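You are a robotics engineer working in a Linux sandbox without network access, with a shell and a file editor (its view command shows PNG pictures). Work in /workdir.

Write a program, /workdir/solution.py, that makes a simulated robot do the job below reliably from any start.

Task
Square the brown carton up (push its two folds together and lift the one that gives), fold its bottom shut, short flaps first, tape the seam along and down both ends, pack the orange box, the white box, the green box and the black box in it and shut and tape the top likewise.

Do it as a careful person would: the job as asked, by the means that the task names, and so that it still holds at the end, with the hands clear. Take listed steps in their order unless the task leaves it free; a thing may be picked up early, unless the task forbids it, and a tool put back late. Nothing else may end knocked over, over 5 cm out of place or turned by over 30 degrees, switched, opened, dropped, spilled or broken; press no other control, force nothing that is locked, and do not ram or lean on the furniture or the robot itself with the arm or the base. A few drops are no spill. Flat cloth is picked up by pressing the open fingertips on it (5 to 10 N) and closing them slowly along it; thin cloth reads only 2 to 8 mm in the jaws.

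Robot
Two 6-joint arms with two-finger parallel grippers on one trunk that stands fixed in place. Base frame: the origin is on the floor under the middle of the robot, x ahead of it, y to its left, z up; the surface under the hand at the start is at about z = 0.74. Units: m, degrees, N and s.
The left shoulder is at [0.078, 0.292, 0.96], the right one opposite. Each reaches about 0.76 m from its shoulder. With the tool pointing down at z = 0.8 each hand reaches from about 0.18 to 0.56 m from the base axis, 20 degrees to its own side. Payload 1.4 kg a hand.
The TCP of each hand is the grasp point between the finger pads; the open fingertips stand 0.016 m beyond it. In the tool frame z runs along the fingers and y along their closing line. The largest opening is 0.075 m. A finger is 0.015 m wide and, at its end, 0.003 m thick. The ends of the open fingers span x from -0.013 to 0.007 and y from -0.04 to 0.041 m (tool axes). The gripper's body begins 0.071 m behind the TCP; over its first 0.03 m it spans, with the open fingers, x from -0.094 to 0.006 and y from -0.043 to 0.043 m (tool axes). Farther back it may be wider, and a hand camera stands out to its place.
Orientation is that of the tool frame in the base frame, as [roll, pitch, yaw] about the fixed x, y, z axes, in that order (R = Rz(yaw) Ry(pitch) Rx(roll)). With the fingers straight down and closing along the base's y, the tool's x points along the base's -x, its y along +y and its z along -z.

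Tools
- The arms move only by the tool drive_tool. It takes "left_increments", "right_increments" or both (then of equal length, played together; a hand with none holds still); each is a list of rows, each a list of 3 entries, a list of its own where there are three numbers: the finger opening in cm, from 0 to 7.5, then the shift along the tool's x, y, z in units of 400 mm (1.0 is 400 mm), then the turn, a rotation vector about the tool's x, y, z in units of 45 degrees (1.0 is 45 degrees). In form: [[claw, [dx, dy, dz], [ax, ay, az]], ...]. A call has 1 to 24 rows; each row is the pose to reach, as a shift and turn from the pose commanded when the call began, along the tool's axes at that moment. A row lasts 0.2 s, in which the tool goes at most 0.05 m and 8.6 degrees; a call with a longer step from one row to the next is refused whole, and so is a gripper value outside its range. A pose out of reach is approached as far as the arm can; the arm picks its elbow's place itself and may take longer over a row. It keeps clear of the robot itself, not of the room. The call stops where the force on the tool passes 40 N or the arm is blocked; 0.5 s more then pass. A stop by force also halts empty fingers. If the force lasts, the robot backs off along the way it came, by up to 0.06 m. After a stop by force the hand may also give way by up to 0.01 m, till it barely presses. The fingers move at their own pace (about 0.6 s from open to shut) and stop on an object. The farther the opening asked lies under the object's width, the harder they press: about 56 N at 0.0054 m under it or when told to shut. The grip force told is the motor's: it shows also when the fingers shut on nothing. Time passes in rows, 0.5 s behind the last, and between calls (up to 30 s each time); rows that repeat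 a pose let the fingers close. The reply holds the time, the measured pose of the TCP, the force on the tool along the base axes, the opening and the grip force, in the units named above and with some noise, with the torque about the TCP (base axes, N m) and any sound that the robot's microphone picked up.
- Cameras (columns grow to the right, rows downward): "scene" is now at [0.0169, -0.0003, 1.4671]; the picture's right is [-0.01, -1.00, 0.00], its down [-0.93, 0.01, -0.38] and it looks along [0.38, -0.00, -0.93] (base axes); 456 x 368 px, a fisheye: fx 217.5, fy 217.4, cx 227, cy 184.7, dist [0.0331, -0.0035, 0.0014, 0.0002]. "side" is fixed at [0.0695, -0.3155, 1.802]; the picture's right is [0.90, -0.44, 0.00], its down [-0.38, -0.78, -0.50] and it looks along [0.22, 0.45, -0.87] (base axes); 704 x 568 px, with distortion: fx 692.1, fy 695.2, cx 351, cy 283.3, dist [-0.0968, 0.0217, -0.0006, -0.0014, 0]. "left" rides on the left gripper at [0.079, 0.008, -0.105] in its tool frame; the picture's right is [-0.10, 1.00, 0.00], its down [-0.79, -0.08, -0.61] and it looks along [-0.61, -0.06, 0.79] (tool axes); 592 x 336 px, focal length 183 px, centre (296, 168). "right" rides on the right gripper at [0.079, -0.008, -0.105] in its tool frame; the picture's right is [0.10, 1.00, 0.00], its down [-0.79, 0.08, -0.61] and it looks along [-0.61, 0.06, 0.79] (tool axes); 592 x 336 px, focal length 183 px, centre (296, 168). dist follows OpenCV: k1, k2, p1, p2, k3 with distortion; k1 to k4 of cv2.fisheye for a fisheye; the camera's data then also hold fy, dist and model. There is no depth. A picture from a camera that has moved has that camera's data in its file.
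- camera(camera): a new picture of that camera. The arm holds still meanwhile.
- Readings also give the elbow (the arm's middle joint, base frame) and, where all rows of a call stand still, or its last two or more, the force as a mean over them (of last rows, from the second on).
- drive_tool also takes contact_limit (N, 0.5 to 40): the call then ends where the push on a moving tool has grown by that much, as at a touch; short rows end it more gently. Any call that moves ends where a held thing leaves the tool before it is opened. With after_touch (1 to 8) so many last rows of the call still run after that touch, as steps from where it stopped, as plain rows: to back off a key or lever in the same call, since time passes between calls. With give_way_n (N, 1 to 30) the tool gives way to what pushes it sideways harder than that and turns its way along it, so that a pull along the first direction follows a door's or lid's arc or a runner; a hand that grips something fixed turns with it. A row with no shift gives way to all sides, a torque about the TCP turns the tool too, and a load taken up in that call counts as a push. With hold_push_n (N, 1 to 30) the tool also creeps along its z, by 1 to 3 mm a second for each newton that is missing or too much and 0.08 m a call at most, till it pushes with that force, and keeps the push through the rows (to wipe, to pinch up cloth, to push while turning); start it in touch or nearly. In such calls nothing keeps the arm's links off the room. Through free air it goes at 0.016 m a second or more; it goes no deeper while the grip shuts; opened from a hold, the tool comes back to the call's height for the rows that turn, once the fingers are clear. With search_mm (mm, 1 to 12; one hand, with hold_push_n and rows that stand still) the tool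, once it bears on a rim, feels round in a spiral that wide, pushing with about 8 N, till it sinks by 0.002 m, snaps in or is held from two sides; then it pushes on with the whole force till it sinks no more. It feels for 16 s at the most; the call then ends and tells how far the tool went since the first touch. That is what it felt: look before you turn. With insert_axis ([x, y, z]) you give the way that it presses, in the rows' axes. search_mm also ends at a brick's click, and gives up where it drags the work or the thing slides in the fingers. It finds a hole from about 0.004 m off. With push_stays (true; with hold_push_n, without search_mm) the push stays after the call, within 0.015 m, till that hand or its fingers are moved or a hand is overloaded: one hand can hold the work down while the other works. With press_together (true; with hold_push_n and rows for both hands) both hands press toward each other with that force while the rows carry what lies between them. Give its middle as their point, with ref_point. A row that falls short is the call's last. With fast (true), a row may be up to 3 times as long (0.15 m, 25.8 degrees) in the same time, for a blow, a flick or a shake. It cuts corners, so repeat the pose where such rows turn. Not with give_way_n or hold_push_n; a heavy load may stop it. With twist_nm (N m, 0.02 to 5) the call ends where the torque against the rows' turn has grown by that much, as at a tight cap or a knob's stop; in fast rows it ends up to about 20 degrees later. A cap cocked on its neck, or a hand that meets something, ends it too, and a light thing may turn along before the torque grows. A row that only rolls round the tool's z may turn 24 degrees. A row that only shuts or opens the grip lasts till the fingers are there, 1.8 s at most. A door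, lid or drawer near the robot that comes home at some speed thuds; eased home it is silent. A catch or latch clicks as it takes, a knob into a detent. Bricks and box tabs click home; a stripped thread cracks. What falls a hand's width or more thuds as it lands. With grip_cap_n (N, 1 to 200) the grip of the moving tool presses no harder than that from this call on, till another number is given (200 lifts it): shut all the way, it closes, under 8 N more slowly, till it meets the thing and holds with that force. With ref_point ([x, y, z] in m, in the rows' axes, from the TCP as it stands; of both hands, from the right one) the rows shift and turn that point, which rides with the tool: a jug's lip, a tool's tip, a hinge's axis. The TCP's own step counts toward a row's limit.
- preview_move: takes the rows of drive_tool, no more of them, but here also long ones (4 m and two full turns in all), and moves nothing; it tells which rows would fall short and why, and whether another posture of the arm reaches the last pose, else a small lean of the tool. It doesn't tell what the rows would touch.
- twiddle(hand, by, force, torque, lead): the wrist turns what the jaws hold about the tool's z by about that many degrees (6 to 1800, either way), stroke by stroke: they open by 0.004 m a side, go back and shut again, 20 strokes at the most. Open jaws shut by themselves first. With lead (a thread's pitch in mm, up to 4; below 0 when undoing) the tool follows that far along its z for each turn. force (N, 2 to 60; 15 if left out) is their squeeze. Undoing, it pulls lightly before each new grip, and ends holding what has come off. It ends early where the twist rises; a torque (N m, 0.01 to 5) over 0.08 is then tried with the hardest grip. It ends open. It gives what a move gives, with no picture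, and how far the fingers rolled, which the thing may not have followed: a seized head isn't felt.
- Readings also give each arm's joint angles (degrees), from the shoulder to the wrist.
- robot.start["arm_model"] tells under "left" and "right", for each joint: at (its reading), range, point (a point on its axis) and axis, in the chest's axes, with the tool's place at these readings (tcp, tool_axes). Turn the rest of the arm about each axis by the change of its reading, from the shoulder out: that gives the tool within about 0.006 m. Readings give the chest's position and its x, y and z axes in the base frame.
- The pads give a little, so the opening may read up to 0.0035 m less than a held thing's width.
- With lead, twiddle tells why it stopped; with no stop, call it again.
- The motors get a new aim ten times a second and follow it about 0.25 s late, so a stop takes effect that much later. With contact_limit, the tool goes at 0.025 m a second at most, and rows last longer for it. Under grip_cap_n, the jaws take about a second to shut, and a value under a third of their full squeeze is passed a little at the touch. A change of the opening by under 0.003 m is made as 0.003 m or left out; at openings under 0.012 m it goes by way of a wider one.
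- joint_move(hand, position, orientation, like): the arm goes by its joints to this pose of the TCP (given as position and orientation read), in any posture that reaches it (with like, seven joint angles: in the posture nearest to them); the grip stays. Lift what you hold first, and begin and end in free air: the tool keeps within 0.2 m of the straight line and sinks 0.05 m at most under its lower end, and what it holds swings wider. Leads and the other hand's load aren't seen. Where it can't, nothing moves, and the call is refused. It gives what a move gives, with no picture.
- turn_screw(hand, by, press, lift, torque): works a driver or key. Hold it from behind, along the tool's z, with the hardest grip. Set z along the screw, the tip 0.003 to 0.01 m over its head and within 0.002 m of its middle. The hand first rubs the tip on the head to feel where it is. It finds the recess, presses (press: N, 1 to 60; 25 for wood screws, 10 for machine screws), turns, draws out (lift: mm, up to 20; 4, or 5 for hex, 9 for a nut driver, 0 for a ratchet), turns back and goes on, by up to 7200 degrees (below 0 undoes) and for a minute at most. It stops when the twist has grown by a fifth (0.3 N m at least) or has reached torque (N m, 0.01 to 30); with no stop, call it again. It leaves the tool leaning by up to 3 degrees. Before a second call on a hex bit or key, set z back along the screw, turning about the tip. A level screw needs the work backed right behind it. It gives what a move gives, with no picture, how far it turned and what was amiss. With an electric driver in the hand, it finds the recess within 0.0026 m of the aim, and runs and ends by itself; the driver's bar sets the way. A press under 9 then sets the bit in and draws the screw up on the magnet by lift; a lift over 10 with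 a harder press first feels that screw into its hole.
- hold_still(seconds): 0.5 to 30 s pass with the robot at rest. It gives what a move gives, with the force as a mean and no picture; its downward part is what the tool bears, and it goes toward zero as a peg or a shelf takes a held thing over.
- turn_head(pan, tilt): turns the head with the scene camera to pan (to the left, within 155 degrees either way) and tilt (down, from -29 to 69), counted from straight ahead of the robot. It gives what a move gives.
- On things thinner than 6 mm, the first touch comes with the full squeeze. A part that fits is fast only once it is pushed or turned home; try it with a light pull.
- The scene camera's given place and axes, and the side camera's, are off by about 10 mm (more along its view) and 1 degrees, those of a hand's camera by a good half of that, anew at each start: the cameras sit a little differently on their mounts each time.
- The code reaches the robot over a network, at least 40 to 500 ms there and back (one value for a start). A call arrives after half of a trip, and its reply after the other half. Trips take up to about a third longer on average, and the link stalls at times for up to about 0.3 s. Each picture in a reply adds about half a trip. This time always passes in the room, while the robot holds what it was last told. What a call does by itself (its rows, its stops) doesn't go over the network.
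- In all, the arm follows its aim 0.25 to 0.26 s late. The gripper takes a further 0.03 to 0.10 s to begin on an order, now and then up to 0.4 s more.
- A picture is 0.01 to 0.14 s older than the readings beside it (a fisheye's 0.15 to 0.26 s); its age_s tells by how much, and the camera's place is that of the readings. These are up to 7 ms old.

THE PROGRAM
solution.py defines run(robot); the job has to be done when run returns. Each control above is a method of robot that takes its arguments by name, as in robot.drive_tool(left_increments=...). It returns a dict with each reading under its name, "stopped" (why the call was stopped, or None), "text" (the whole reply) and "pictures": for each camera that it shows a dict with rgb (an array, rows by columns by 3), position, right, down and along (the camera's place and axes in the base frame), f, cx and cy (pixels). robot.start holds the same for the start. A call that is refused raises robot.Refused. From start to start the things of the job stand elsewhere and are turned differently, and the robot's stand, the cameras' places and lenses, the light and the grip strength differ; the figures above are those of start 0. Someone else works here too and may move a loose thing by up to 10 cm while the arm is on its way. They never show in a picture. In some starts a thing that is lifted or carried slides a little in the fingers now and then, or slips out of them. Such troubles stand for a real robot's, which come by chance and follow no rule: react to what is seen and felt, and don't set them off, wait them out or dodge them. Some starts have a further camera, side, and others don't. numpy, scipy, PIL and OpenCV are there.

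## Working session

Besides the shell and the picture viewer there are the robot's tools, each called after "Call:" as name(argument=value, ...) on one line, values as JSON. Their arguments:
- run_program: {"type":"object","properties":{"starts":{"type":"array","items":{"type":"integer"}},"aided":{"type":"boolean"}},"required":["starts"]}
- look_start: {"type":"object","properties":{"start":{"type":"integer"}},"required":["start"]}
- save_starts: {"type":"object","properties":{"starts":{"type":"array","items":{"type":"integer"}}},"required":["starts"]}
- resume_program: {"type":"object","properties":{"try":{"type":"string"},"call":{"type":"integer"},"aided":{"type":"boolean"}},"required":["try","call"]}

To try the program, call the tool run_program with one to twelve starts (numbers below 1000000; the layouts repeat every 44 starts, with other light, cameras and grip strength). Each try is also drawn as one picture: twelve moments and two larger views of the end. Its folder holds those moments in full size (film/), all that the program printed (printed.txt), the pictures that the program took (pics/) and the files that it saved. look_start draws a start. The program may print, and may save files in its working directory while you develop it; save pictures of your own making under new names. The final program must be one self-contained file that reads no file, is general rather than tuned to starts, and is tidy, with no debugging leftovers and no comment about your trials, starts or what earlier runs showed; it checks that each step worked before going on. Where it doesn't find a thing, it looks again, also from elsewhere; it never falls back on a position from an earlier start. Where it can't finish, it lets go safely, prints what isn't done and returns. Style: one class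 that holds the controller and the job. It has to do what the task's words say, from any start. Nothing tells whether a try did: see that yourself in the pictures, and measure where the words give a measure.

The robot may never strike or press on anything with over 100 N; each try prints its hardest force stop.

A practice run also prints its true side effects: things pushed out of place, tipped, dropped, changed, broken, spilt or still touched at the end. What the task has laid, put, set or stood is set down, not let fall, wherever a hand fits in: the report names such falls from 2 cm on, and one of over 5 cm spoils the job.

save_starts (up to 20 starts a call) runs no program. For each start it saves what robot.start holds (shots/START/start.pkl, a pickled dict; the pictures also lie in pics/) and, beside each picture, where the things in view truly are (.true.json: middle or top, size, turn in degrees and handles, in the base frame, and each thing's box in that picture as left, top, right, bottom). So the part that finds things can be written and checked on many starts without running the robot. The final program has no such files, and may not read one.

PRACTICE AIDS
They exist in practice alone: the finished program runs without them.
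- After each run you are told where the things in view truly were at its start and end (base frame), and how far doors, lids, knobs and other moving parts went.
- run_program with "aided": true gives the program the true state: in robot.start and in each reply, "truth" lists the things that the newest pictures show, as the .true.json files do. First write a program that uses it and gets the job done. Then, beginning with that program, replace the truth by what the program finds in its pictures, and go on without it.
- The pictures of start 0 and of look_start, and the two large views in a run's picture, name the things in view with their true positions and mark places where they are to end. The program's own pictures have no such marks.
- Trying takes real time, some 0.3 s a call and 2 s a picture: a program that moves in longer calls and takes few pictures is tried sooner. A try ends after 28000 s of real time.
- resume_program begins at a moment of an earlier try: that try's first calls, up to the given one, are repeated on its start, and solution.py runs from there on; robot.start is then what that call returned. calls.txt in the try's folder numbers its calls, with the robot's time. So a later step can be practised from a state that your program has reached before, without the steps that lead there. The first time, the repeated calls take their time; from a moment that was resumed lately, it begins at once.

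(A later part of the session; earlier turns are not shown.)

Call:
run_program(starts=[8,22,29,19,20,38,41,36,9,3], aided=true)

```text
start 8: the program ran to its end; ended at 2917 s after 1204 calls; force stops 0; side effects: none; picture: runs/080_start8/film.png
truly, at the start (base frame, m): orange box middle [0.659, -0.11, 0.757], turned -6.0 degrees; brown carton inside top [0.384, 0.034, 0.808], turned -85.0 degrees; white box middle [0.591, -0.018, 0.757], turned -79.0 degrees; green box middle [0.614, 0.122, 0.757], turned -162.0 degrees; black box middle [0.722, 0.007, 0.757], turned -77.0 degrees; brown carton back bottom flap middle [0.356, -0.099, 0.75], turned to 0.0 degrees (shut 90.0, open 0.0); brown carton back wall middle [0.435, -0.092, 0.75], turned to 178.0 degrees (shut 90.0, open 0.0); brown carton front bottom flap middle [0.345, 0.031, 0.742], turned to 0.0 degrees (shut 90.0, open 0.0); brown carton left bottom flap middle [0.346, 0.061, 0.748], turned to 0.0 degrees (shut 90.0, open 0.0); brown carton back top flap middle [0.513, -0.085, 0.75], turned to 0.0 degrees (shut 90.0, open 0.0); brown carton left wall middle [0.421, 0.068, 0.748], turned to 2.0 degrees (shut 90.0, open 0.0); brown carton front top flap middle [0.502, 0.045, 0.742], turned to 0.0 degrees (shut 90.0, open 0.0); brown carton left top flap middle [0.495, 0.074, 0.748], turned to 0.0 degrees (shut 90.0, open 0.0); red tape gun middle [0.482, 0.339, 0.769], turned 12.0 degrees; blue case middle [0.65, -0.322, 0.761], turned -90.0 degrees; roll hub middle [0.39, 0.505, 0.756], turned -90.0 degrees
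truly, at the end (base frame, m): orange box middle [0.409, -0.304, 0.757], turned 0.0 degrees; brown carton inside top [0.384, 0.034, 0.808], turned -85.0 degrees; white box middle [0.411, -0.384, 0.757], turned 1.0 degrees; green box middle [0.411, -0.466, 0.757], turned -180.0 degrees; black box middle [0.761, -0.013, 0.757], turned -84.0 degrees; roll hub middle [0.39, 0.505, 0.756], turned -90.0 degrees; clamp disc middle [0.4, 0.645, 0.747], turned -90.0 degrees; white guide roller middle [0.505, 0.485, 0.762], turned -90.0 degrees; red tape gun middle [0.482, 0.339, 0.769], turned 12.0 degrees; guard film roll middle [0.39, 0.785, 0.755], turned -90.0 degrees
truly, parts that move: brown carton back bottom flap turns from 90 (shut) to 0 (open) degrees: 0 at the start, 0 to 0.6 on the way, 0.5 at the end; brown carton back wall turns from 90 (shut) to 0 (open) degrees: 178 at the start, 178 to 178 on the way, 178 at the end; brown carton front bottom flap turns from 90 (shut) to 0 (open) degrees: 0 at the start, 0 to 0.1 on the way, 0.1 at the end; brown carton left bottom flap turns from 90 (shut) to 0 (open) degrees: 0 at the start, 0 to 0.4 on the way, 0.4 at the end; brown carton back top flap turns from 90 (shut) to 0 (open) degrees: 0 at the start, 0 to 0 on the way, 0 at the end; brown carton left wall turns from 90 (shut) to 0 (open) degrees: 2 at the start, 2 to 2 on the way, 2 at the end; brown carton front top flap turns from 90 (shut) to 0 (open) degrees: 0 at the start, 0 to 0 on the way, -0 at the end; brown carton left top flap turns from 90 (shut) to 0 (open) degrees: 0 at the start, 0 to 0 on the way, 0 at the end

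start 22: the program ran to its end; ended at 394 s after 206 calls; force stops 0; side effects: none; picture: runs/080_start22/film.png
truly, at the start (base frame, m): orange box middle [0.657, -0.191, 0.757], turned 24.0 degrees; brown carton inside top [0.352, -0.016, 0.808], turned -81.0 degrees; white box middle [0.729, 0.012, 0.757], turned -117.0 degrees; green box middle [0.586, -0.07, 0.757], turned -69.0 degrees; black box middle [0.557, 0.133, 0.757], turned -70.0 degrees; brown carton left bottom flap middle [0.313, 0.008, 0.748], turned to 0.0 degrees (shut 90.0, open 0.0); brown carton front bottom flap middle [0.313, -0.022, 0.742], turned to 0.0 degrees (shut 90.0, open 0.0); brown carton left wall middle [0.387, 0.019, 0.748], turned to 2.0 degrees (shut 90.0, open 0.0); brown carton back bottom flap middle [0.333, -0.151, 0.75], turned to 0.0 degrees (shut 90.0, open 0.0); brown carton back wall middle [0.411, -0.139, 0.75], turned to 178.0 degrees (shut 90.0, open 0.0); brown carton left top flap middle [0.461, 0.031, 0.748], turned to 0.0 degrees (shut 90.0, open 0.0); brown carton front top flap middle [0.469, 0.001, 0.742], turned to 0.0 degrees (shut 90.0, open 0.0); brown carton back top flap middle [0.489, -0.127, 0.75], turned to 0.0 degrees (shut 90.0, open 0.0); red tape gun middle [0.521, 0.285, 0.769], turned 11.0 degrees
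truly, at the end (base frame, m): orange box middle [0.411, -0.35, 0.757], turned 0.0 degrees; brown carton inside top [0.352, -0.016, 0.808], turned -81.0 degrees; white box middle [0.729, 0.012, 0.757], turned -117.0 degrees; green box middle [0.412, -0.429, 0.757], turned 0.0 degrees; black box middle [0.412, -0.51, 0.757], turned -1.0 degrees; roll hub middle [0.39, 0.455, 0.756], turned -90.0 degrees; clamp disc middle [0.4, 0.595, 0.747], turned -90.0 degrees; guard film roll middle [0.39, 0.735, 0.755], turned -90.0 degrees; white guide roller middle [0.505, 0.435, 0.762], turned -90.0 degrees
truly, parts that move: brown carton left bottom flap turns from 90 (shut) to 0 (open) degrees: 0 at the start, 0 to 0.3 on the way, 0.3 at the end; brown carton front bottom flap turns from 90 (shut) to 0 (open) degrees: 0 at the start, 0 to 0.1 on the way, 0.1 at the end; brown carton left wall turns from 90 (shut) to 0 (open) degrees: 2 at the start, 2 to 2 on the way, 2 at the end; brown carton back bottom flap turns from 90 (shut) to 0 (open) degrees: 0 at the start, 0 to 0 on the way, 0 at the end; brown carton back wall turns from 90 (shut) to 0 (open) degrees: 178 at the start, 178 to 178 on the way, 178 at the end; brown carton left top flap turns from 90 (shut) to 0 (open) degrees: 0 at the start, 0 to 0 on the way, 0 at the end; brown carton front top flap turns from 90 (shut) to 0 (open) degrees: 0 at the start, 0 to 0 on the way, 0 at the end; brown carton back top flap turns from 90 (shut) to 0 (open) degrees: 0 at the start, 0 to 0 on the way, 0 at the end

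start 29: the program ran to its end; ended at 1502 s after 890 calls; force stops 13, the hardest at 40 N; side effects: none; picture: runs/080_start29/film.png
truly, at the start (base frame, m): orange box middle [0.623, -0.148, 0.757], turned 96.0 degrees; brown carton inside top [0.407, 0.116, 0.808], turned -69.0 degrees; white box middle [0.522, -0.157, 0.757], turned -122.0 degrees; green box middle [0.699, 0.01, 0.757], turned 171.0 degrees; black box middle [0.721, 0.099, 0.757], turned -102.0 degrees; brown carton left bottom flap middle [0.363, 0.132, 0.748], turned to 0.0 degrees (shut 90.0, open 0.0); brown carton front bottom flap middle [0.37, 0.102, 0.742], turned to 0.0 degrees (shut 90.0, open 0.0); brown carton left wall middle [0.433, 0.158, 0.748], turned to 2.0 degrees (shut 90.0, open 0.0); brown carton back bottom flap middle [0.416, -0.019, 0.75], turned to 0.0 degrees (shut 90.0, open 0.0); brown carton left top flap middle [0.503, 0.185, 0.748], turned to 0.0 degrees (shut 90.0, open 0.0); brown carton back wall middle [0.49, 0.009, 0.75], turned to 178.0 degrees (shut 90.0, open 0.0); brown carton front top flap middle [0.518, 0.158, 0.742], turned to 0.0 degrees (shut 90.0, open 0.0); brown carton right bottom flap middle [0.431, -0.046, 0.744], turned to -0.0 degrees (shut 90.0, open 0.0); brown carton right wall middle [0.501, -0.02, 0.744], turned to 2.0 degrees (shut 90.0, open 0.0); brown carton back top flap middle [0.564, 0.036, 0.75], turned to 0.0 degrees (shut 90.0, open 0.0); red tape gun middle [0.489, 0.333, 0.769], turned 6.0 degrees
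truly, at the end (base frame, m): brown carton middle [0.356, 0.019, 0.787], turned 27.0 degrees; orange box middle [0.34, -0.082, 0.764], turned -64.0 degrees; brown carton inside top [0.386, -0.04, 0.748], turned 27.0 degrees; white box middle [0.392, -0.057, 0.76], turned -64.0 degrees; green box middle [0.327, -0.083, 0.798], turned -65.0 degrees; black box middle [0.389, -0.055, 0.794], turned -63.0 degrees; roll hub middle [0.39, 0.505, 0.756], turned -90.0 degrees; clamp disc middle [0.4, 0.645, 0.747], turned -90.0 degrees; white guide roller middle [0.505, 0.485, 0.762], turned -90.0 degrees; guard film roll middle [0.39, 0.785, 0.755], turned -90.0 degrees
truly, parts that move: brown carton left bottom flap turns from 90 (shut) to 0 (open) degrees: 0 at the start, 0 to 166.4 on the way, 89.7 at the end; brown carton front bottom flap turns from 90 (shut) to 0 (open) degrees: 0 at the start, 0 to 90.7 on the way, 90 at the end; brown carton left wall turns from 90 (shut) to 0 (open) degrees: 2 at the start, 2 to 135 on the way, 91.2 at the end; brown carton back bottom flap turns from 90 (shut) to 0 (open) degrees: 0 at the start, -30.9 to 90.7 on the way, 90 at the end; brown carton left top flap turns from 90 (shut) to 0 (open) degrees: 0 at the start, 0 to 104.3 on the way, 89.9 at the end; brown carton back wall turns from 90 (shut) to 0 (open) degrees: 178 at the start, 45 to 178 on the way, 88.8 at the end; brown carton front top flap turns from 90 (shut) to 0 (open) degrees: 0 at the start, -3.9 to 90.8 on the way, 90.2 at the end; brown carton right bottom flap turns from 90 (shut) to 0 (open) degrees: -0 at the start, -0 to 163.2 on the way, 92.6 at the end

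start 19: the program ran to its end; ended at 353 s after 227 calls; force stops 0; side effects: none; picture: runs/080_start19/film.png
truly, at the start (base frame, m): orange box middle [0.608, -0.142, 0.757], turned 112.0 degrees; brown carton inside top [0.415, 0.085, 0.808], turned -90.0 degrees; white box middle [0.716, -0.071, 0.757], turned -32.0 degrees; green box middle [0.645, 0.109, 0.757], turned 2.0 degrees; black box middle [0.728, 0.13, 0.757], turned -80.0 degrees; brown carton left bottom flap middle [0.38, 0.115, 0.748], turned to 0.0 degrees (shut 90.0, open 0.0); brown carton front bottom flap middle [0.376, 0.085, 0.742], turned to 0.0 degrees (shut 90.0, open 0.0); brown carton left wall middle [0.455, 0.115, 0.748], turned to 2.0 degrees (shut 90.0, open 0.0); brown carton back bottom flap middle [0.376, -0.045, 0.75], turned to 0.0 degrees (shut 90.0, open 0.0); brown carton left top flap middle [0.53, 0.115, 0.748], turned to 0.0 degrees (shut 90.0, open 0.0); brown carton right bottom flap middle [0.38, -0.075, 0.744], turned to -0.0 degrees (shut 90.0, open 0.0); brown carton back wall middle [0.455, -0.045, 0.75], turned to 178.0 degrees (shut 90.0, open 0.0); red tape gun middle [0.509, 0.279, 0.769], turned 10.0 degrees; brown carton front top flap middle [0.534, 0.085, 0.742], turned to 0.0 degrees (shut 90.0, open 0.0); brown carton right wall middle [0.455, -0.075, 0.744], turned to 2.0 degrees (shut 90.0, open 0.0); brown carton back top flap middle [0.534, -0.045, 0.75], turned to 0.0 degrees (shut 90.0, open 0.0)
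truly, at the end (base frame, m): orange box middle [0.407, -0.514, 0.757], turned 179.0 degrees; brown carton inside top [0.415, 0.085, 0.808], turned -90.0 degrees; white box middle [0.41, -0.429, 0.757], turned -1.0 degrees; green box middle [0.411, -0.349, 0.757], turned -1.0 degrees; black box middle [0.728, 0.13, 0.757], turned -80.0 degrees; roll hub middle [0.39, 0.455, 0.756], turned -90.0 degrees; clamp disc middle [0.4, 0.595, 0.747], turned -90.0 degrees; guard film roll middle [0.39, 0.735, 0.755], turned -90.0 degrees; white guide roller middle [0.505, 0.435, 0.762], turned -90.0 degrees
truly, parts that move: brown carton left bottom flap turns from 90 (shut) to 0 (open) degrees: 0 at the start, 0 to 0 on the way, 0 at the end; brown carton front bottom flap turns from 90 (shut) to 0 (open) degrees: 0 at the start, 0 to 0.1 on the way, 0.1 at the end; brown carton left wall turns from 90 (shut) to 0 (open) degrees: 2 at the start, 2 to 2 on the way, 2 at the end; brown carton back bottom flap turns from 90 (shut) to 0 (open) degrees: 0 at the start, 0 to 0.5 on the way, 0.5 at the end; brown carton left top flap turns from 90 (shut) to 0 (open) degrees: 0 at the start, 0 to 0 on the way, 0 at the end; brown carton right bottom flap turns from 90 (shut) to 0 (open) degrees: -0 at the start, -0 to -0 on the way, 0 at the end; brown carton back wall turns from 90 (shut) to 0 (open) degrees: 178 at the start, 178 to 178 on the way, 178 at the end; brown carton front top flap turns from 90 (shut) to 0 (open) degrees: 0 at the start, 0 to 0 on the way, -0 at the end

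start 20: the program ran to its end; ended at 1338 s after 790 calls; force stops 0; side effects: none; picture: runs/080_start20/film.png
truly, at the start (base frame, m): orange box middle [0.637, -0.157, 0.757], turned 112.0 degrees; brown carton inside top [0.365, 0.135, 0.808], turned -90.0 degrees; white box middle [0.625, -0.034, 0.757], turned 42.0 degrees; green box middle [0.574, 0.142, 0.757], turned -17.0 degrees; black box middle [0.676, 0.178, 0.757], turned 81.0 degrees; brown carton left bottom flap middle [0.33, 0.165, 0.748], turned to 0.0 degrees (shut 90.0, open 0.0); brown carton front bottom flap middle [0.326, 0.135, 0.742], turned to 0.0 degrees (shut 90.0, open 0.0); brown carton left wall middle [0.405, 0.165, 0.748], turned to 2.0 degrees (shut 90.0, open 0.0); brown carton back bottom flap middle [0.326, 0.005, 0.75], turned to 0.0 degrees (shut 90.0, open 0.0); brown carton back wall middle [0.405, 0.005, 0.75], turned to 178.0 degrees (shut 90.0, open 0.0); brown carton right bottom flap middle [0.33, -0.025, 0.744], turned to -0.0 degrees (shut 90.0, open 0.0); brown carton left top flap middle [0.48, 0.165, 0.748], turned to 0.0 degrees (shut 90.0, open 0.0); brown carton front top flap middle [0.484, 0.135, 0.742], turned to 0.0 degrees (shut 90.0, open 0.0); brown carton right wall middle [0.405, -0.025, 0.744], turned to 2.0 degrees (shut 90.0, open 0.0); brown carton back top flap middle [0.484, 0.005, 0.75], turned to 0.0 degrees (shut 90.0, open 0.0); blue case middle [0.6, -0.322, 0.761], turned -90.0 degrees
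truly, at the end (base frame, m): brown carton middle [0.336, 0.012, 0.787], turned 24.0 degrees; orange box middle [0.321, -0.082, 0.764], turned -68.0 degrees; brown carton inside top [0.363, -0.049, 0.748], turned 24.0 degrees; white box middle [0.413, -0.299, 0.757], turned 0.0 degrees; green box middle [0.411, -0.463, 0.757], turned 0.0 degrees; black box middle [0.41, -0.542, 0.757], turned 179.0 degrees; roll hub middle [0.34, 0.505, 0.756], turned -90.0 degrees; clamp disc middle [0.35, 0.645, 0.747], turned -90.0 degrees; white guide roller middle [0.455, 0.485, 0.762], turned -90.0 degrees; guard film roll middle [0.34, 0.785, 0.755], turned -90.0 degrees
truly, parts that move: brown carton left bottom flap turns from 90 (shut) to 0 (open) degrees: 0 at the start, 0 to 166.7 on the way, 89.7 at the end; brown carton front bottom flap turns from 90 (shut) to 0 (open) degrees: 0 at the start, -0.7 to 90.6 on the way, 90 at the end; brown carton left wall turns from 90 (shut) to 0 (open) degrees: 2 at the start, 2 to 135 on the way, 87.1 at the end; brown carton back bottom flap turns from 90 (shut) to 0 (open) degrees: 0 at the start, -30.7 to 90.5 on the way, 90 at the end; brown carton back wall turns from 90 (shut) to 0 (open) degrees: 178 at the start, 45 to 178 on the way, 92.9 at the end; brown carton right bottom flap turns from 90 (shut) to 0 (open) degrees: -0 at the start, -0 to 164.4 on the way, 93.7 at the end; brown carton left top flap turns from 90 (shut) to 0 (open) degrees: 0 at the start, 0 to 4.4 on the way, 1.2 at the end; brown carton front top flap turns from 90 (shut) to 0 (open) degrees: 0 at the start, 0 to 4.4 on the way, 0.4 at the end

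start 38: the program ran to its end; ended at 1744 s after 991 calls; force stops 8, the hardest at 40 N; side effects: none; picture: runs/080_start38/film.png
truly, at the start (base frame, m): orange box middle [0.663, -0.08, 0.757], turned -124.0 degrees; brown carton inside top [0.365, 0.185, 0.808], turned -90.0 degrees; white box middle [0.609, 0.047, 0.757], turned 90.0 degrees; green box middle [0.655, 0.171, 0.757], turned 92.0 degrees; black box middle [0.571, 0.149, 0.757], turned 172.0 degrees; brown carton left bottom flap middle [0.33, 0.215, 0.748], turned to 0.0 degrees (shut 90.0, open 0.0); brown carton front bottom flap middle [0.326, 0.185, 0.742], turned to 0.0 degrees (shut 90.0, open 0.0); brown carton left wall middle [0.405, 0.215, 0.748], turned to 2.0 degrees (shut 90.0, open 0.0); brown carton back bottom flap middle [0.326, 0.055, 0.75], turned to 0.0 degrees (shut 90.0, open 0.0); brown carton right bottom flap middle [0.33, 0.025, 0.744], turned to -0.0 degrees (shut 90.0, open 0.0); brown carton back wall middle [0.405, 0.055, 0.75], turned to 178.0 degrees (shut 90.0, open 0.0); brown carton left top flap middle [0.48, 0.215, 0.748], turned to 0.0 degrees (shut 90.0, open 0.0); brown carton right wall middle [0.405, 0.025, 0.744], turned to 2.0 degrees (shut 90.0, open 0.0); brown carton front top flap middle [0.484, 0.185, 0.742], turned to 0.0 degrees (shut 90.0, open 0.0); brown carton back top flap middle [0.484, 0.055, 0.75], turned to 0.0 degrees (shut 90.0, open 0.0); brown carton right top flap middle [0.48, 0.025, 0.744], turned to -0.0 degrees (shut 90.0, open 0.0)
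truly, at the end (base frame, m): orange box middle [0.409, -0.384, 0.757], turned 179.0 degrees; brown carton inside top [0.365, 0.183, 0.812], turned -90.0 degrees; white box middle [0.41, -0.465, 0.757], turned 179.0 degrees; green box middle [0.375, 0.013, 0.766], turned 139.0 degrees; black box middle [0.412, -0.307, 0.757], turned 180.0 degrees; roll hub middle [0.34, 0.555, 0.756], turned -90.0 degrees; clamp disc middle [0.35, 0.695, 0.747], turned -90.0 degrees; white guide roller middle [0.455, 0.535, 0.762], turned -90.0 degrees; red tape gun middle [0.459, 0.379, 0.769], turned 10.0 degrees; brown carton left bottom flap middle [0.33, 0.215, 0.752], turned to 0.0 degrees (shut 90.0, open 0.0); black guide roller middle [0.52, 0.535, 0.762], turned -90.0 degrees; guard film roll middle [0.34, 0.835, 0.755], turned -90.0 degrees; brown carton front bottom flap middle [0.326, 0.185, 0.745], turned to 0.0 degrees (shut 90.0, open 0.0)
truly, parts that move: brown carton left bottom flap turns from 90 (shut) to 0 (open) degrees: 0 at the start, 0 to 0 on the way, 0 at the end; brown carton front bottom flap turns from 90 (shut) to 0 (open) degrees: 0 at the start, 0 to 0 on the way, 0 at the end; brown carton left wall turns from 90 (shut) to 0 (open) degrees: 2 at the start, 2 to 2 on the way, 2 at the end; brown carton back bottom flap turns from 90 (shut) to 0 (open) degrees: 0 at the start, 0 to 0 on the way, 0 at the end; brown carton right bottom flap turns from 90 (shut) to 0 (open) degrees: -0 at the start, -0 to -0 on the way, 0 at the end; brown carton back wall turns from 90 (shut) to 0 (open) degrees: 178 at the start, 178 to 178 on the way, 178 at the end; brown carton left top flap turns from 90 (shut) to 0 (open) degrees: 0 at the start, 0 to 0 on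 the way, 0 at the end; brown carton right wall turns from 90 (shut) to 0 (open) degrees: 2 at the start, 2 to 2 on the way, 2 at the end

start 41: the program ran to its end; ended at 1144 s after 664 calls; force stops 0; side effects: none; picture: runs/080_start41/film.png
truly, at the start (base frame, m): orange box middle [0.483, -0.111, 0.757], turned 46.0 degrees; brown carton inside top [0.365, 0.185, 0.808], turned -90.0 degrees; white box middle [0.656, -0.072, 0.757], turned -108.0 degrees; green box middle [0.631, 0.103, 0.757], turned -175.0 degrees; black box middle [0.59, 0.23, 0.757], turned -93.0 degrees; brown carton left bottom flap middle [0.33, 0.215, 0.748], turned to 0.0 degrees (shut 90.0, open 0.0); brown carton front bottom flap middle [0.326, 0.185, 0.742], turned to 0.0 degrees (shut 90.0, open 0.0); brown carton left wall middle [0.405, 0.215, 0.748], turned to 2.0 degrees (shut 90.0, open 0.0); brown carton back bottom flap middle [0.326, 0.055, 0.75], turned to 0.0 degrees (shut 90.0, open 0.0); brown carton left top flap middle [0.48, 0.215, 0.748], turned to 0.0 degrees (shut 90.0, open 0.0); brown carton back wall middle [0.405, 0.055, 0.75], turned to 178.0 degrees (shut 90.0, open 0.0); brown carton front top flap middle [0.484, 0.185, 0.742], turned to 0.0 degrees (shut 90.0, open 0.0); brown carton right bottom flap middle [0.33, 0.025, 0.744], turned to -0.0 degrees (shut 90.0, open 0.0); brown carton right wall middle [0.405, 0.025, 0.744], turned to 2.0 degrees (shut 90.0, open 0.0); brown carton back top flap middle [0.484, 0.055, 0.75], turned to 0.0 degrees (shut 90.0, open 0.0); brown carton right top flap middle [0.48, 0.025, 0.744], turned to -0.0 degrees (shut 90.0, open 0.0)
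truly, at the end (base frame, m): brown carton middle [0.366, 0.027, 0.787], turned 27.0 degrees; orange box middle [0.346, -0.069, 0.764], turned 116.0 degrees; brown carton inside top [0.396, -0.033, 0.748], turned 27.0 degrees; white box middle [0.398, -0.04, 0.762], turned -64.0 degrees; green box middle [0.342, -0.076, 0.798], turned -61.0 degrees; black box middle [0.4, -0.041, 0.796], turned -64.0 degrees; roll hub middle [0.34, 0.555, 0.756], turned -90.0 degrees; clamp disc middle [0.35, 0.695, 0.747], turned -90.0 degrees; white guide roller middle [0.455, 0.535, 0.762], turned -90.0 degrees; guard film roll middle [0.34, 0.835, 0.755], turned -90.0 degrees; black guide roller middle [0.52, 0.535, 0.762], turned -90.0 degrees; red tape gun middle [0.469, 0.38, 0.769], turned 7.0 degrees
truly, parts that move: brown carton left bottom flap turns from 90 (shut) to 0 (open) degrees: 0 at the start, 0 to 166.2 on the way, 89.6 at the end; brown carton front bottom flap turns from 90 (shut) to 0 (open) degrees: 0 at the start, 0 to 90.6 on the way, 90 at the end; brown carton left wall turns from 90 (shut) to 0 (open) degrees: 2 at the start, 2 to 135 on the way, 87.9 at the end; brown carton back bottom flap turns from 90 (shut) to 0 (open) degrees: 0 at the start, -21.8 to 90.6 on the way, 90 at the end; brown carton left top flap turns from 90 (shut) to 0 (open) degrees: 0 at the start, 0 to 104.4 on the way, 89.8 at the end; brown carton back wall turns from 90 (shut) to 0 (open) degrees: 178 at the start, 45 to 178 on the way, 92.1 at the end; brown carton front top flap turns from 90 (shut) to 0 (open) degrees: 0 at the start, 0 to 90.9 on the way, 90.2 at the end; brown carton right bottom flap turns from 90 (shut) to 0 (open) degrees: -0 at the start, -0 to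 165.3 on the way, 93.7 at the end

start 36: the program ran to its end; ended at 1714 s after 935 calls; force stops 0; side effects: none; picture: runs/080_start36/film.png
truly, at the start (base frame, m): orange box middle [0.621, -0.037, 0.757], turned -94.0 degrees; brown carton inside top [0.324, 0.193, 0.808], turned -108.0 degrees; white box middle [0.533, -0.032, 0.757], turned -35.0 degrees; green box middle [0.562, 0.179, 0.757], turned 145.0 degrees; black box middle [0.597, 0.286, 0.757], turned -150.0 degrees; brown carton left bottom flap middle [0.3, 0.233, 0.748], turned to 0.0 degrees (shut 90.0, open 0.0); brown carton front bottom flap middle [0.286, 0.206, 0.742], turned to 0.0 degrees (shut 90.0, open 0.0); brown carton left wall middle [0.371, 0.209, 0.748], turned to 2.0 degrees (shut 90.0, open 0.0); brown carton left top flap middle [0.442, 0.186, 0.748], turned to 0.0 degrees (shut 90.0, open 0.0); brown carton back bottom flap middle [0.245, 0.082, 0.75], turned to 0.0 degrees (shut 90.0, open 0.0); brown carton front top flap middle [0.436, 0.156, 0.742], turned to 0.0 degrees (shut 90.0, open 0.0); brown carton back wall middle [0.32, 0.058, 0.75], turned to 178.0 degrees (shut 90.0, open 0.0); brown carton right bottom flap middle [0.24, 0.053, 0.744], turned to -0.0 degrees (shut 90.0, open 0.0); brown carton right wall middle [0.311, 0.029, 0.744], turned to 2.0 degrees (shut 90.0, open 0.0); brown carton back top flap middle [0.395, 0.033, 0.75], turned to 0.0 degrees (shut 90.0, open 0.0); red tape gun middle [0.497, 0.44, 0.769], turned 0.0 degrees
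truly, at the end (base frame, m): brown carton middle [0.351, 0.031, 0.787], turned 26.0 degrees; orange box middle [0.329, -0.063, 0.764], turned -63.0 degrees; brown carton inside top [0.381, -0.029, 0.748], turned 26.0 degrees; white box middle [0.38, -0.035, 0.76], turned 116.0 degrees; green box middle [0.323, -0.067, 0.798], turned -62.0 degrees; black box middle [0.38, -0.037, 0.794], turned -65.0 degrees; roll hub middle [0.29, 0.605, 0.756], turned -90.0 degrees; white guide roller middle [0.405, 0.585, 0.762], turned -90.0 degrees; clamp disc middle [0.3, 0.745, 0.747], turned -90.0 degrees; black guide roller middle [0.47, 0.585, 0.762], turned -90.0 degrees; red tape gun middle [0.489, 0.438, 0.769], turned -1.0 degrees
truly, parts that move: brown carton left bottom flap turns from 90 (shut) to 0 (open) degrees: 0 at the start, 0 to 166.8 on the way, 89.6 at the end; brown carton front bottom flap turns from 90 (shut) to 0 (open) degrees: 0 at the start, 0 to 90.8 on the way, 90 at the end; brown carton left wall turns from 90 (shut) to 0 (open) degrees: 2 at the start, 2 to 135 on the way, 88.9 at the end; brown carton left top flap turns from 90 (shut) to 0 (open) degrees: 0 at the start, 0 to 104.5 on the way, 89.8 at the end; brown carton back bottom flap turns from 90 (shut) to 0 (open) degrees: 0 at the start, -27.6 to 90 on the way, 90 at the end; brown carton front top flap turns from 90 (shut) to 0 (open) degrees: 0 at the start, -0.4 to 91.2 on the way, 90.2 at the end; brown carton back wall turns from 90 (shut) to 0 (open) degrees: 178 at the start, 45 to 178 on the way, 91.1 at the end; brown carton right bottom flap turns from 90 (shut) to 0 (open) degrees: -0 at the start, -0 to 163.5 on the way, 93 at the end

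start 9: the program ran to its end; ended at 1475 s after 926 calls; force stops 0; side effects: none; picture: runs/080_start9/film.png
truly, at the start (base frame, m): orange box middle [0.668, -0.144, 0.757], turned -100.0 degrees; brown carton inside top [0.348, 0.037, 0.808], turned -105.0 degrees; white box middle [0.539, -0.099, 0.757], turned -124.0 degrees; green box middle [0.67, 0.104, 0.757], turned 160.0 degrees; black box middle [0.608, 0.01, 0.757], turned -100.0 degrees; brown carton left bottom flap middle [0.321, 0.075, 0.748], turned to 0.0 degrees (shut 90.0, open 0.0); brown carton front bottom flap middle [0.31, 0.047, 0.742], turned to 0.0 degrees (shut 90.0, open 0.0); brown carton left wall middle [0.394, 0.056, 0.748], turned to 2.0 degrees (shut 90.0, open 0.0); brown carton back wall middle [0.354, -0.099, 0.75], turned to 178.0 degrees (shut 90.0, open 0.0); brown carton back bottom flap middle [0.277, -0.079, 0.75], turned to 0.0 degrees (shut 90.0, open 0.0); brown carton left top flap middle [0.466, 0.037, 0.748], turned to 0.0 degrees (shut 90.0, open 0.0); brown carton back top flap middle [0.43, -0.119, 0.75], turned to 0.0 degrees (shut 90.0, open 0.0); brown carton front top flap middle [0.463, 0.007, 0.742], turned to 0.0 degrees (shut 90.0, open 0.0); red tape gun middle [0.454, 0.295, 0.769], turned 12.0 degrees; white guide roller middle [0.455, 0.435, 0.762], turned -90.0 degrees; roll hub middle [0.34, 0.455, 0.756], turned -90.0 degrees
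truly, at the end (base frame, m): brown carton middle [0.337, -0.007, 0.787], turned 26.0 degrees; orange box middle [0.322, -0.109, 0.764], turned -62.0 degrees; brown carton inside top [0.366, -0.067, 0.748], turned 26.0 degrees; white box middle [0.371, -0.078, 0.76], turned -65.0 degrees; green box middle [0.31, -0.105, 0.798], turned -62.0 degrees; black box middle [0.369, -0.076, 0.794], turned -64.0 degrees; roll hub middle [0.34, 0.455, 0.756], turned -90.0 degrees; clamp disc middle [0.35, 0.595, 0.747], turned -90.0 degrees; guard film roll middle [0.34, 0.735, 0.755], turned -90.0 degrees; white guide roller middle [0.455, 0.435, 0.762], turned -90.0 degrees
truly, parts that move: brown carton left bottom flap turns from 90 (shut) to 0 (open) degrees: 0 at the start, 0 to 166.5 on the way, 89.7 at the end; brown carton front bottom flap turns from 90 (shut) to 0 (open) degrees: 0 at the start, -1.5 to 90.6 on the way, 90 at the end; brown carton left wall turns from 90 (shut) to 0 (open) degrees: 2 at the start, 2 to 135 on the way, 87.1 at the end; brown carton back wall turns from 90 (shut) to 0 (open) degrees: 178 at the start, 45 to 178 on the way, 92.9 at the end; brown carton back bottom flap turns from 90 (shut) to 0 (open) degrees: 0 at the start, -23.6 to 90.5 on the way, 90 at the end; brown carton left top flap turns from 90 (shut) to 0 (open) degrees: 0 at the start, 0 to 104.5 on the way, 89.9 at the end; brown carton back top flap turns from 90 (shut) to 0 (open) degrees: 0 at the start, 0 to 90.4 on the way, 90.3 at the end; brown carton front top flap turns from 90 (shut) to 0 (open) degrees: 0 at the start, -1.5 to 90.8 on the way, 90.3 at the end

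start 3: the program ran to its end; ended at 1393 s after 796 calls; force stops 0; side effects: none; picture: runs/080_start3/film.png
truly, at the start (base frame, m): brown carton middle [0.413, 0.095, 0.742], turned -65.0 degrees; orange box middle [0.729, -0.091, 0.757], turned -178.0 degrees; brown carton inside top [0.378, 0.078, 0.808], turned -65.0 degrees; white box middle [0.713, -0.01, 0.757], turned -176.0 degrees; green box middle [0.571, 0.186, 0.757], turned 61.0 degrees; black box middle [0.714, 0.23, 0.757], turned 94.0 degrees; brown carton left wall middle [0.4, 0.122, 0.748], turned to 2.0 degrees (shut 90.0, open 0.0); brown carton back bottom flap middle [0.398, -0.056, 0.75], turned to 0.0 degrees (shut 90.0, open 0.0); brown carton left top flap middle [0.468, 0.154, 0.748], turned to 0.0 degrees (shut 90.0, open 0.0); brown carton left bottom flap middle [0.333, 0.09, 0.748], turned to 0.0 degrees (shut 90.0, open 0.0); brown carton front top flap middle [0.485, 0.129, 0.742], turned to 0.0 degrees (shut 90.0, open 0.0); brown carton back wall middle [0.469, -0.022, 0.75], turned to 178.0 degrees (shut 90.0, open 0.0); brown carton front bottom flap middle [0.342, 0.061, 0.742], turned to 0.0 degrees (shut 90.0, open 0.0); red tape gun middle [0.544, 0.373, 0.769], turned 7.0 degrees; brown carton back top flap middle [0.54, 0.011, 0.75], turned to 0.0 degrees (shut 90.0, open 0.0); roll hub middle [0.39, 0.555, 0.756], turned -90.0 degrees
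truly, at the end (base frame, m): brown carton middle [0.34, 0.014, 0.79], turned 22.0 degrees; orange box middle [0.32, -0.078, 0.765], turned -70.0 degrees; brown carton inside top [0.364, -0.047, 0.749], turned 22.0 degrees; white box middle [0.403, -0.378, 0.757], turned 180.0 degrees; green box middle [0.407, -0.304, 0.757], turned -180.0 degrees; black box middle [0.406, -0.542, 0.757], turned 179.0 degrees; roll hub middle [0.39, 0.555, 0.756], turned -90.0 degrees; clamp disc middle [0.4, 0.695, 0.747], turned -90.0 degrees; white guide roller middle [0.505, 0.535, 0.762], turned -90.0 degrees; red tape gun middle [0.434, 0.317, 0.769], turned -94.0 degrees
truly, parts that move: brown carton left wall turns from 90 (shut) to 0 (open) degrees: 2 at the start, 2 to 135 on the way, 88.6 at the end; brown carton back bottom flap turns from 90 (shut) to 0 (open) degrees: 0 at the start, -21.9 to 90.5 on the way, 88.7 at the end; brown carton left top flap turns from 90 (shut) to 0 (open) degrees: 0 at the start, 0 to 3.2 on the way, 1.1 at the end; brown carton left bottom flap turns from 90 (shut) to 0 (open) degrees: 0 at the start, 0 to 165.9 on the way, 89.7 at the end; brown carton front top flap turns from 90 (shut) to 0 (open) degrees: 0 at the start, -0.8 to 5.4 on the way, -0.8 at the end; brown carton back wall turns from 90 (shut) to 0 (open) degrees: 178 at the start, 45 to 178 on the way, 91.4 at the end; brown carton front bottom flap turns from 90 (shut) to 0 (open) degrees: 0 at the start, 0 to 90.7 on the way, 90 at the end; brown carton back top flap turns from 90 (shut) to 0 (open) degrees: 0 at the start, 0 to 8.4 on the way, 1.1 at the end
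```

```bash
cd /workdir; cat dev/brief.sh; for s in 8 22 19 38; do echo "=== $s"; grep -v -E '^\s+(carton|confirm|gunfit|calib|bear|cover)' runs/080_start$s/log.txt | cut -c1-170 | uniq -c | head -22; done
```

```text
#!/bin/bash
# brief.sh run-prefix : only the unusual lines of the logs
for d in /workdir/runs/$1${3-*}; do echo "--- $(basename $d) $(tail -1 $d/calls.txt | cut -c1-40)"; python3 - $d/log.txt ${2:-230} <<'P'
import sys,re
L=open(sys.argv[1],errors='replace').read().split('\n'); out=[]; i=0
for i,l in enumerate(L):
    m=re.match(r'   carton \[(.*)\] ([\d.]+)',l)
    if m:
        grp=[float(x.group(2)) for k in range(max(i-1,0),min(i+2,len(L))) if (x:=re.match(r'   carton \[(.*)\] ([\d.]+)',L[k]))]
        if max(grp)>0.72 and (abs(float(m.group(1).split()[-1]))<4 or float(m.group(2))<max(grp)): continue
    m=re.match(r'   confirm \[(.*)\] \[(.*)\]',l)
    if m:
        a,b=map(int,m.group(2).split())
        if b>0.65*a and max(abs(float(x)) for x in m.group(1).split())<4: continue
    m=re.match(r'   gun \w+ \[(.*?)\]',l)
    if m and max(abs(float(x)) for x in m.group(1).split())<8: continue
    if re.match(r'== MARK|   pick.*True|   gunfit|   tape|   cover 1.00|   in carton|#\d+ (long|short)|   cut [0-4] |   turn|   bear|   calib|$',l): continue
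    print(l[:int(sys.argv[2])])
P
done
=== 8
      1 == MARK calibrated call 35 t=63
      1 == MARK stock call 39 t=63
      1    pick orange right [40.     0.    -0.008  0.014] 0.046 True
      1    pick orange right [0.    0.    0.    0.014] 0.0463 True
      1    see black scene [  9.  -1. -11.] 1.00 
      1    pick green left [28.     0.    -0.006  0.014] 0.046 True
      1    pick green right [0.    0.    0.    0.014] 0.0463 True
      1    pick white left [44.     0.    -0.009  0.014] 0.046 True
      1    see black scene [  9.  -1. -10.] 1.00 
      1    pick white right [0.    0.    0.    0.014] 0.0463 True
      8    DRAW left right
      1    see black scene [ 6. -3. 14.] 1.00 
     10    DRAW left right
      1 #350 FAILED lined | the boxes could not be lined up | line_boxes_up
      1 #350  l[0.173 0.509 0.995] F[0. 2. 1.] r[ 0.163 -0.526  0.996] F[ 0. -1.  1.]    
      2    DRAW left right
      1    see black scene [  7.  -5. -31.] 1.00 
     19    DRAW left right
      1    see black scene [  3.   1. -22.] 1.00 
      3    DRAW left right
      1 #642 FAILED lined | the boxes could not be lined up | line_boxes_up
      1 #642  l[0.174 0.509 0.993] F[1. 2. 0.] r[ 0.166 -0.523  0.996] F[ 0. -0.  2.]    
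=== 22
      1 == MARK calibrated call 35 t=80
      1 == MARK stock call 39 t=80
      1    see white scene [ 81. 136.  -4.] 1.00 
      1    pick orange right [36.     0.    -0.007  0.014] 0.0462 True
      1    see white scene [ 81. 135.  -3.] 1.00 
      1    pick black left [20.     0.    -0.004  0.014] 0.0462 True
      1    see white scene [ 80. 134.  -3.] 1.00 
      1    pick black right [0.    0.    0.    0.014] 0.0465 True
      1    see white scene [ 81. 135.  -3.] 1.00 
      1    pick green left [52.     0.    -0.01   0.022] 0.0462 True
      1    see white scene [ 82. 136.  -3.] 1.00 
      1    pick green right [0.    0.    0.    0.014] 0.0465 True
      1    see white scene [ 80. 135.  -3.] 1.00 
      1 #129 FAILED lined | the white box is out of reach | line_boxes_up
      1 #129  l[0.163 0.538 0.999] F[ 0.  0. -0.] r[ 0.157 -0.53   0.999] F[-0. -1.  1.]    
      1    see white scene [ 82. 135.  -3.] 1.00 
      1 #142 FAILED lined | the white box is out of reach | line_boxes_up
      1 #142  l[0.163 0.536 0.999] F[-0.  2.  1.] r[ 0.156 -0.526  0.998] F[-1. -1.  1.]    
      1    see white scene [ 80. 134.  -3.] 1.00 
      1 #155 FAILED lined | the white box is out of reach | line_boxes_up
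      1 #155  l[0.162 0.535 1.   ] F[1. 2. 1.] r[ 0.156 -0.526  0.998] F[-0. -1. -0.]    
      1    see white scene [ 81. 135.  -2.] 1.00 
=== 19
      1 == MARK calibrated call 35 t=63
      1 == MARK stock call 39 t=63
      1    see white scene [ 71.  78. -88.] 1.00 
      1    pick green left [44.     0.    -0.009  0.014] 0.075 False
      1    see white scene [ 71.  79. -89.] 1.00 
      1    pick green left [44.     0.    -0.009  0.014] 0.0462 True
      1    pick green right [0.    0.    0.    0.014] 0.0462 True
      1    see white scene [ 72.  78. -89.] 1.00 
      1    pick orange right [ 0.    16.     0.     0.014] 0.0495 True
      1    see white scene [72. 78. 89.] 1.00 
      1 #105 FAILED lined | the white box is out of reach | line_boxes_up
      1 #105  l[0.154 0.547 1.002] F[ 0.  0. -1.] r[ 0.168 -0.525  0.997] F[ 2. -2.  2.]    
      1    see white scene [ 72.  79. -89.] 1.00 
      1 #118 FAILED lined | the white box is out of reach | line_boxes_up
      1 #118  l[0.155 0.545 1.003] F[-0.  2.  1.] r[ 0.166 -0.521  0.996] F[ 0. -3.  1.]    
      1    see white scene [ 72.  79. -89.] 1.00 
      1 #131 FAILED lined | the white box is out of reach | line_boxes_up
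      1 #131  l[0.155 0.543 1.002] F[0. 2. 1.] r[ 0.166 -0.522  0.996] F[ 0. -1.  1.]    
      1    see white scene [ 71.  79. -90.] 1.00 
      1 #144 FAILED lined | the white box is out of reach | line_boxes_up
      1 #144  l[0.154 0.544 1.002] F[0. 2. 1.] r[ 0.165 -0.521  0.996] F[ 0. -2.  1.]    
      1    see white scene [ 72.  80. -88.] 1.00 
=== 38
      1 == MARK calibrated call 35 t=68
      1 == MARK stock call 39 t=68
      1    pick black left [16.     0.    -0.003  0.014] 0.0464 True
      1    pick black right [0.    0.    0.    0.014] 0.0464 True
      1    pick white left [48.     8.    -0.01   0.018] 0.0475 True
      1    pick white right [0.    0.    0.    0.014] 0.0464 True
      1    pick orange right [40.     0.     0.026  0.014] 0.0464 True
      1    pick orange right [0.    0.    0.    0.014] 0.0464 True
      1 #152 STOPPED stopped in row 2 (left hand): the force on the tool passed its limit at 40 N (the readings are from after the 
      1 #154 STOPPED stopped in row 5 (left hand): the force on the tool passed its limit at 40 N (the readings are from after the 
      1 #154 FAILED lined | stopped in row 5 (left hand): the force on the tool passed its limit at 40 N (the readings | play<play<move<withdraw<move_box<line_boxes_up
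      1 #154  l[0.629 0.143 0.805] F[-14.  -0.  -0.] r[ 0.163 -0.515  0.992] F[ 0. -0.  0.]    
      1 #173 STOPPED stopped in row 2 (left hand): the force on the tool passed its limit at 40 N (the readings are from after the 
      1 #182 STOPPED stopped in row 2 (left hand): the force on the tool passed its limit at 40 N (the readings are from after the 
      1 #191 STOPPED stopped in row 1 (left hand): the force on the tool passed its limit at 40 N (the readings are from after the 
      1 #193 STOPPED stopped in row 4 (left hand): the force on the tool passed its limit at 40 N (the readings are from after the 
      1 #193 FAILED lined | stopped in row 4 (left hand): the force on the tool passed its limit at 40 N (the readings | play<play<move<withdraw<move_box<line_boxes_up
      1 #193  l[0.644 0.147 0.819] F[-1.  1. -0.] r[ 0.164 -0.513  0.991] F[ 0. -1. -0.]    
      1 #213 STOPPED stopped in row 2 (left hand): the force on the tool passed its limit at 40 N (the readings are from after the 
      1 #215 STOPPED stopped in row 4 (left hand): the force on the tool passed its limit at 40 N (the readings are from after the 
      1 #215 FAILED lined | stopped in row 4 (left hand): the force on the tool passed its limit at 40 N (the readings | play<play<move<withdraw<move_box<line_boxes_up
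      1 #215  l[0.632 0.155 0.798] F[-1.  0.  0.] r[ 0.164 -0.511  0.991] F[ 0. -2.  0.]    
```

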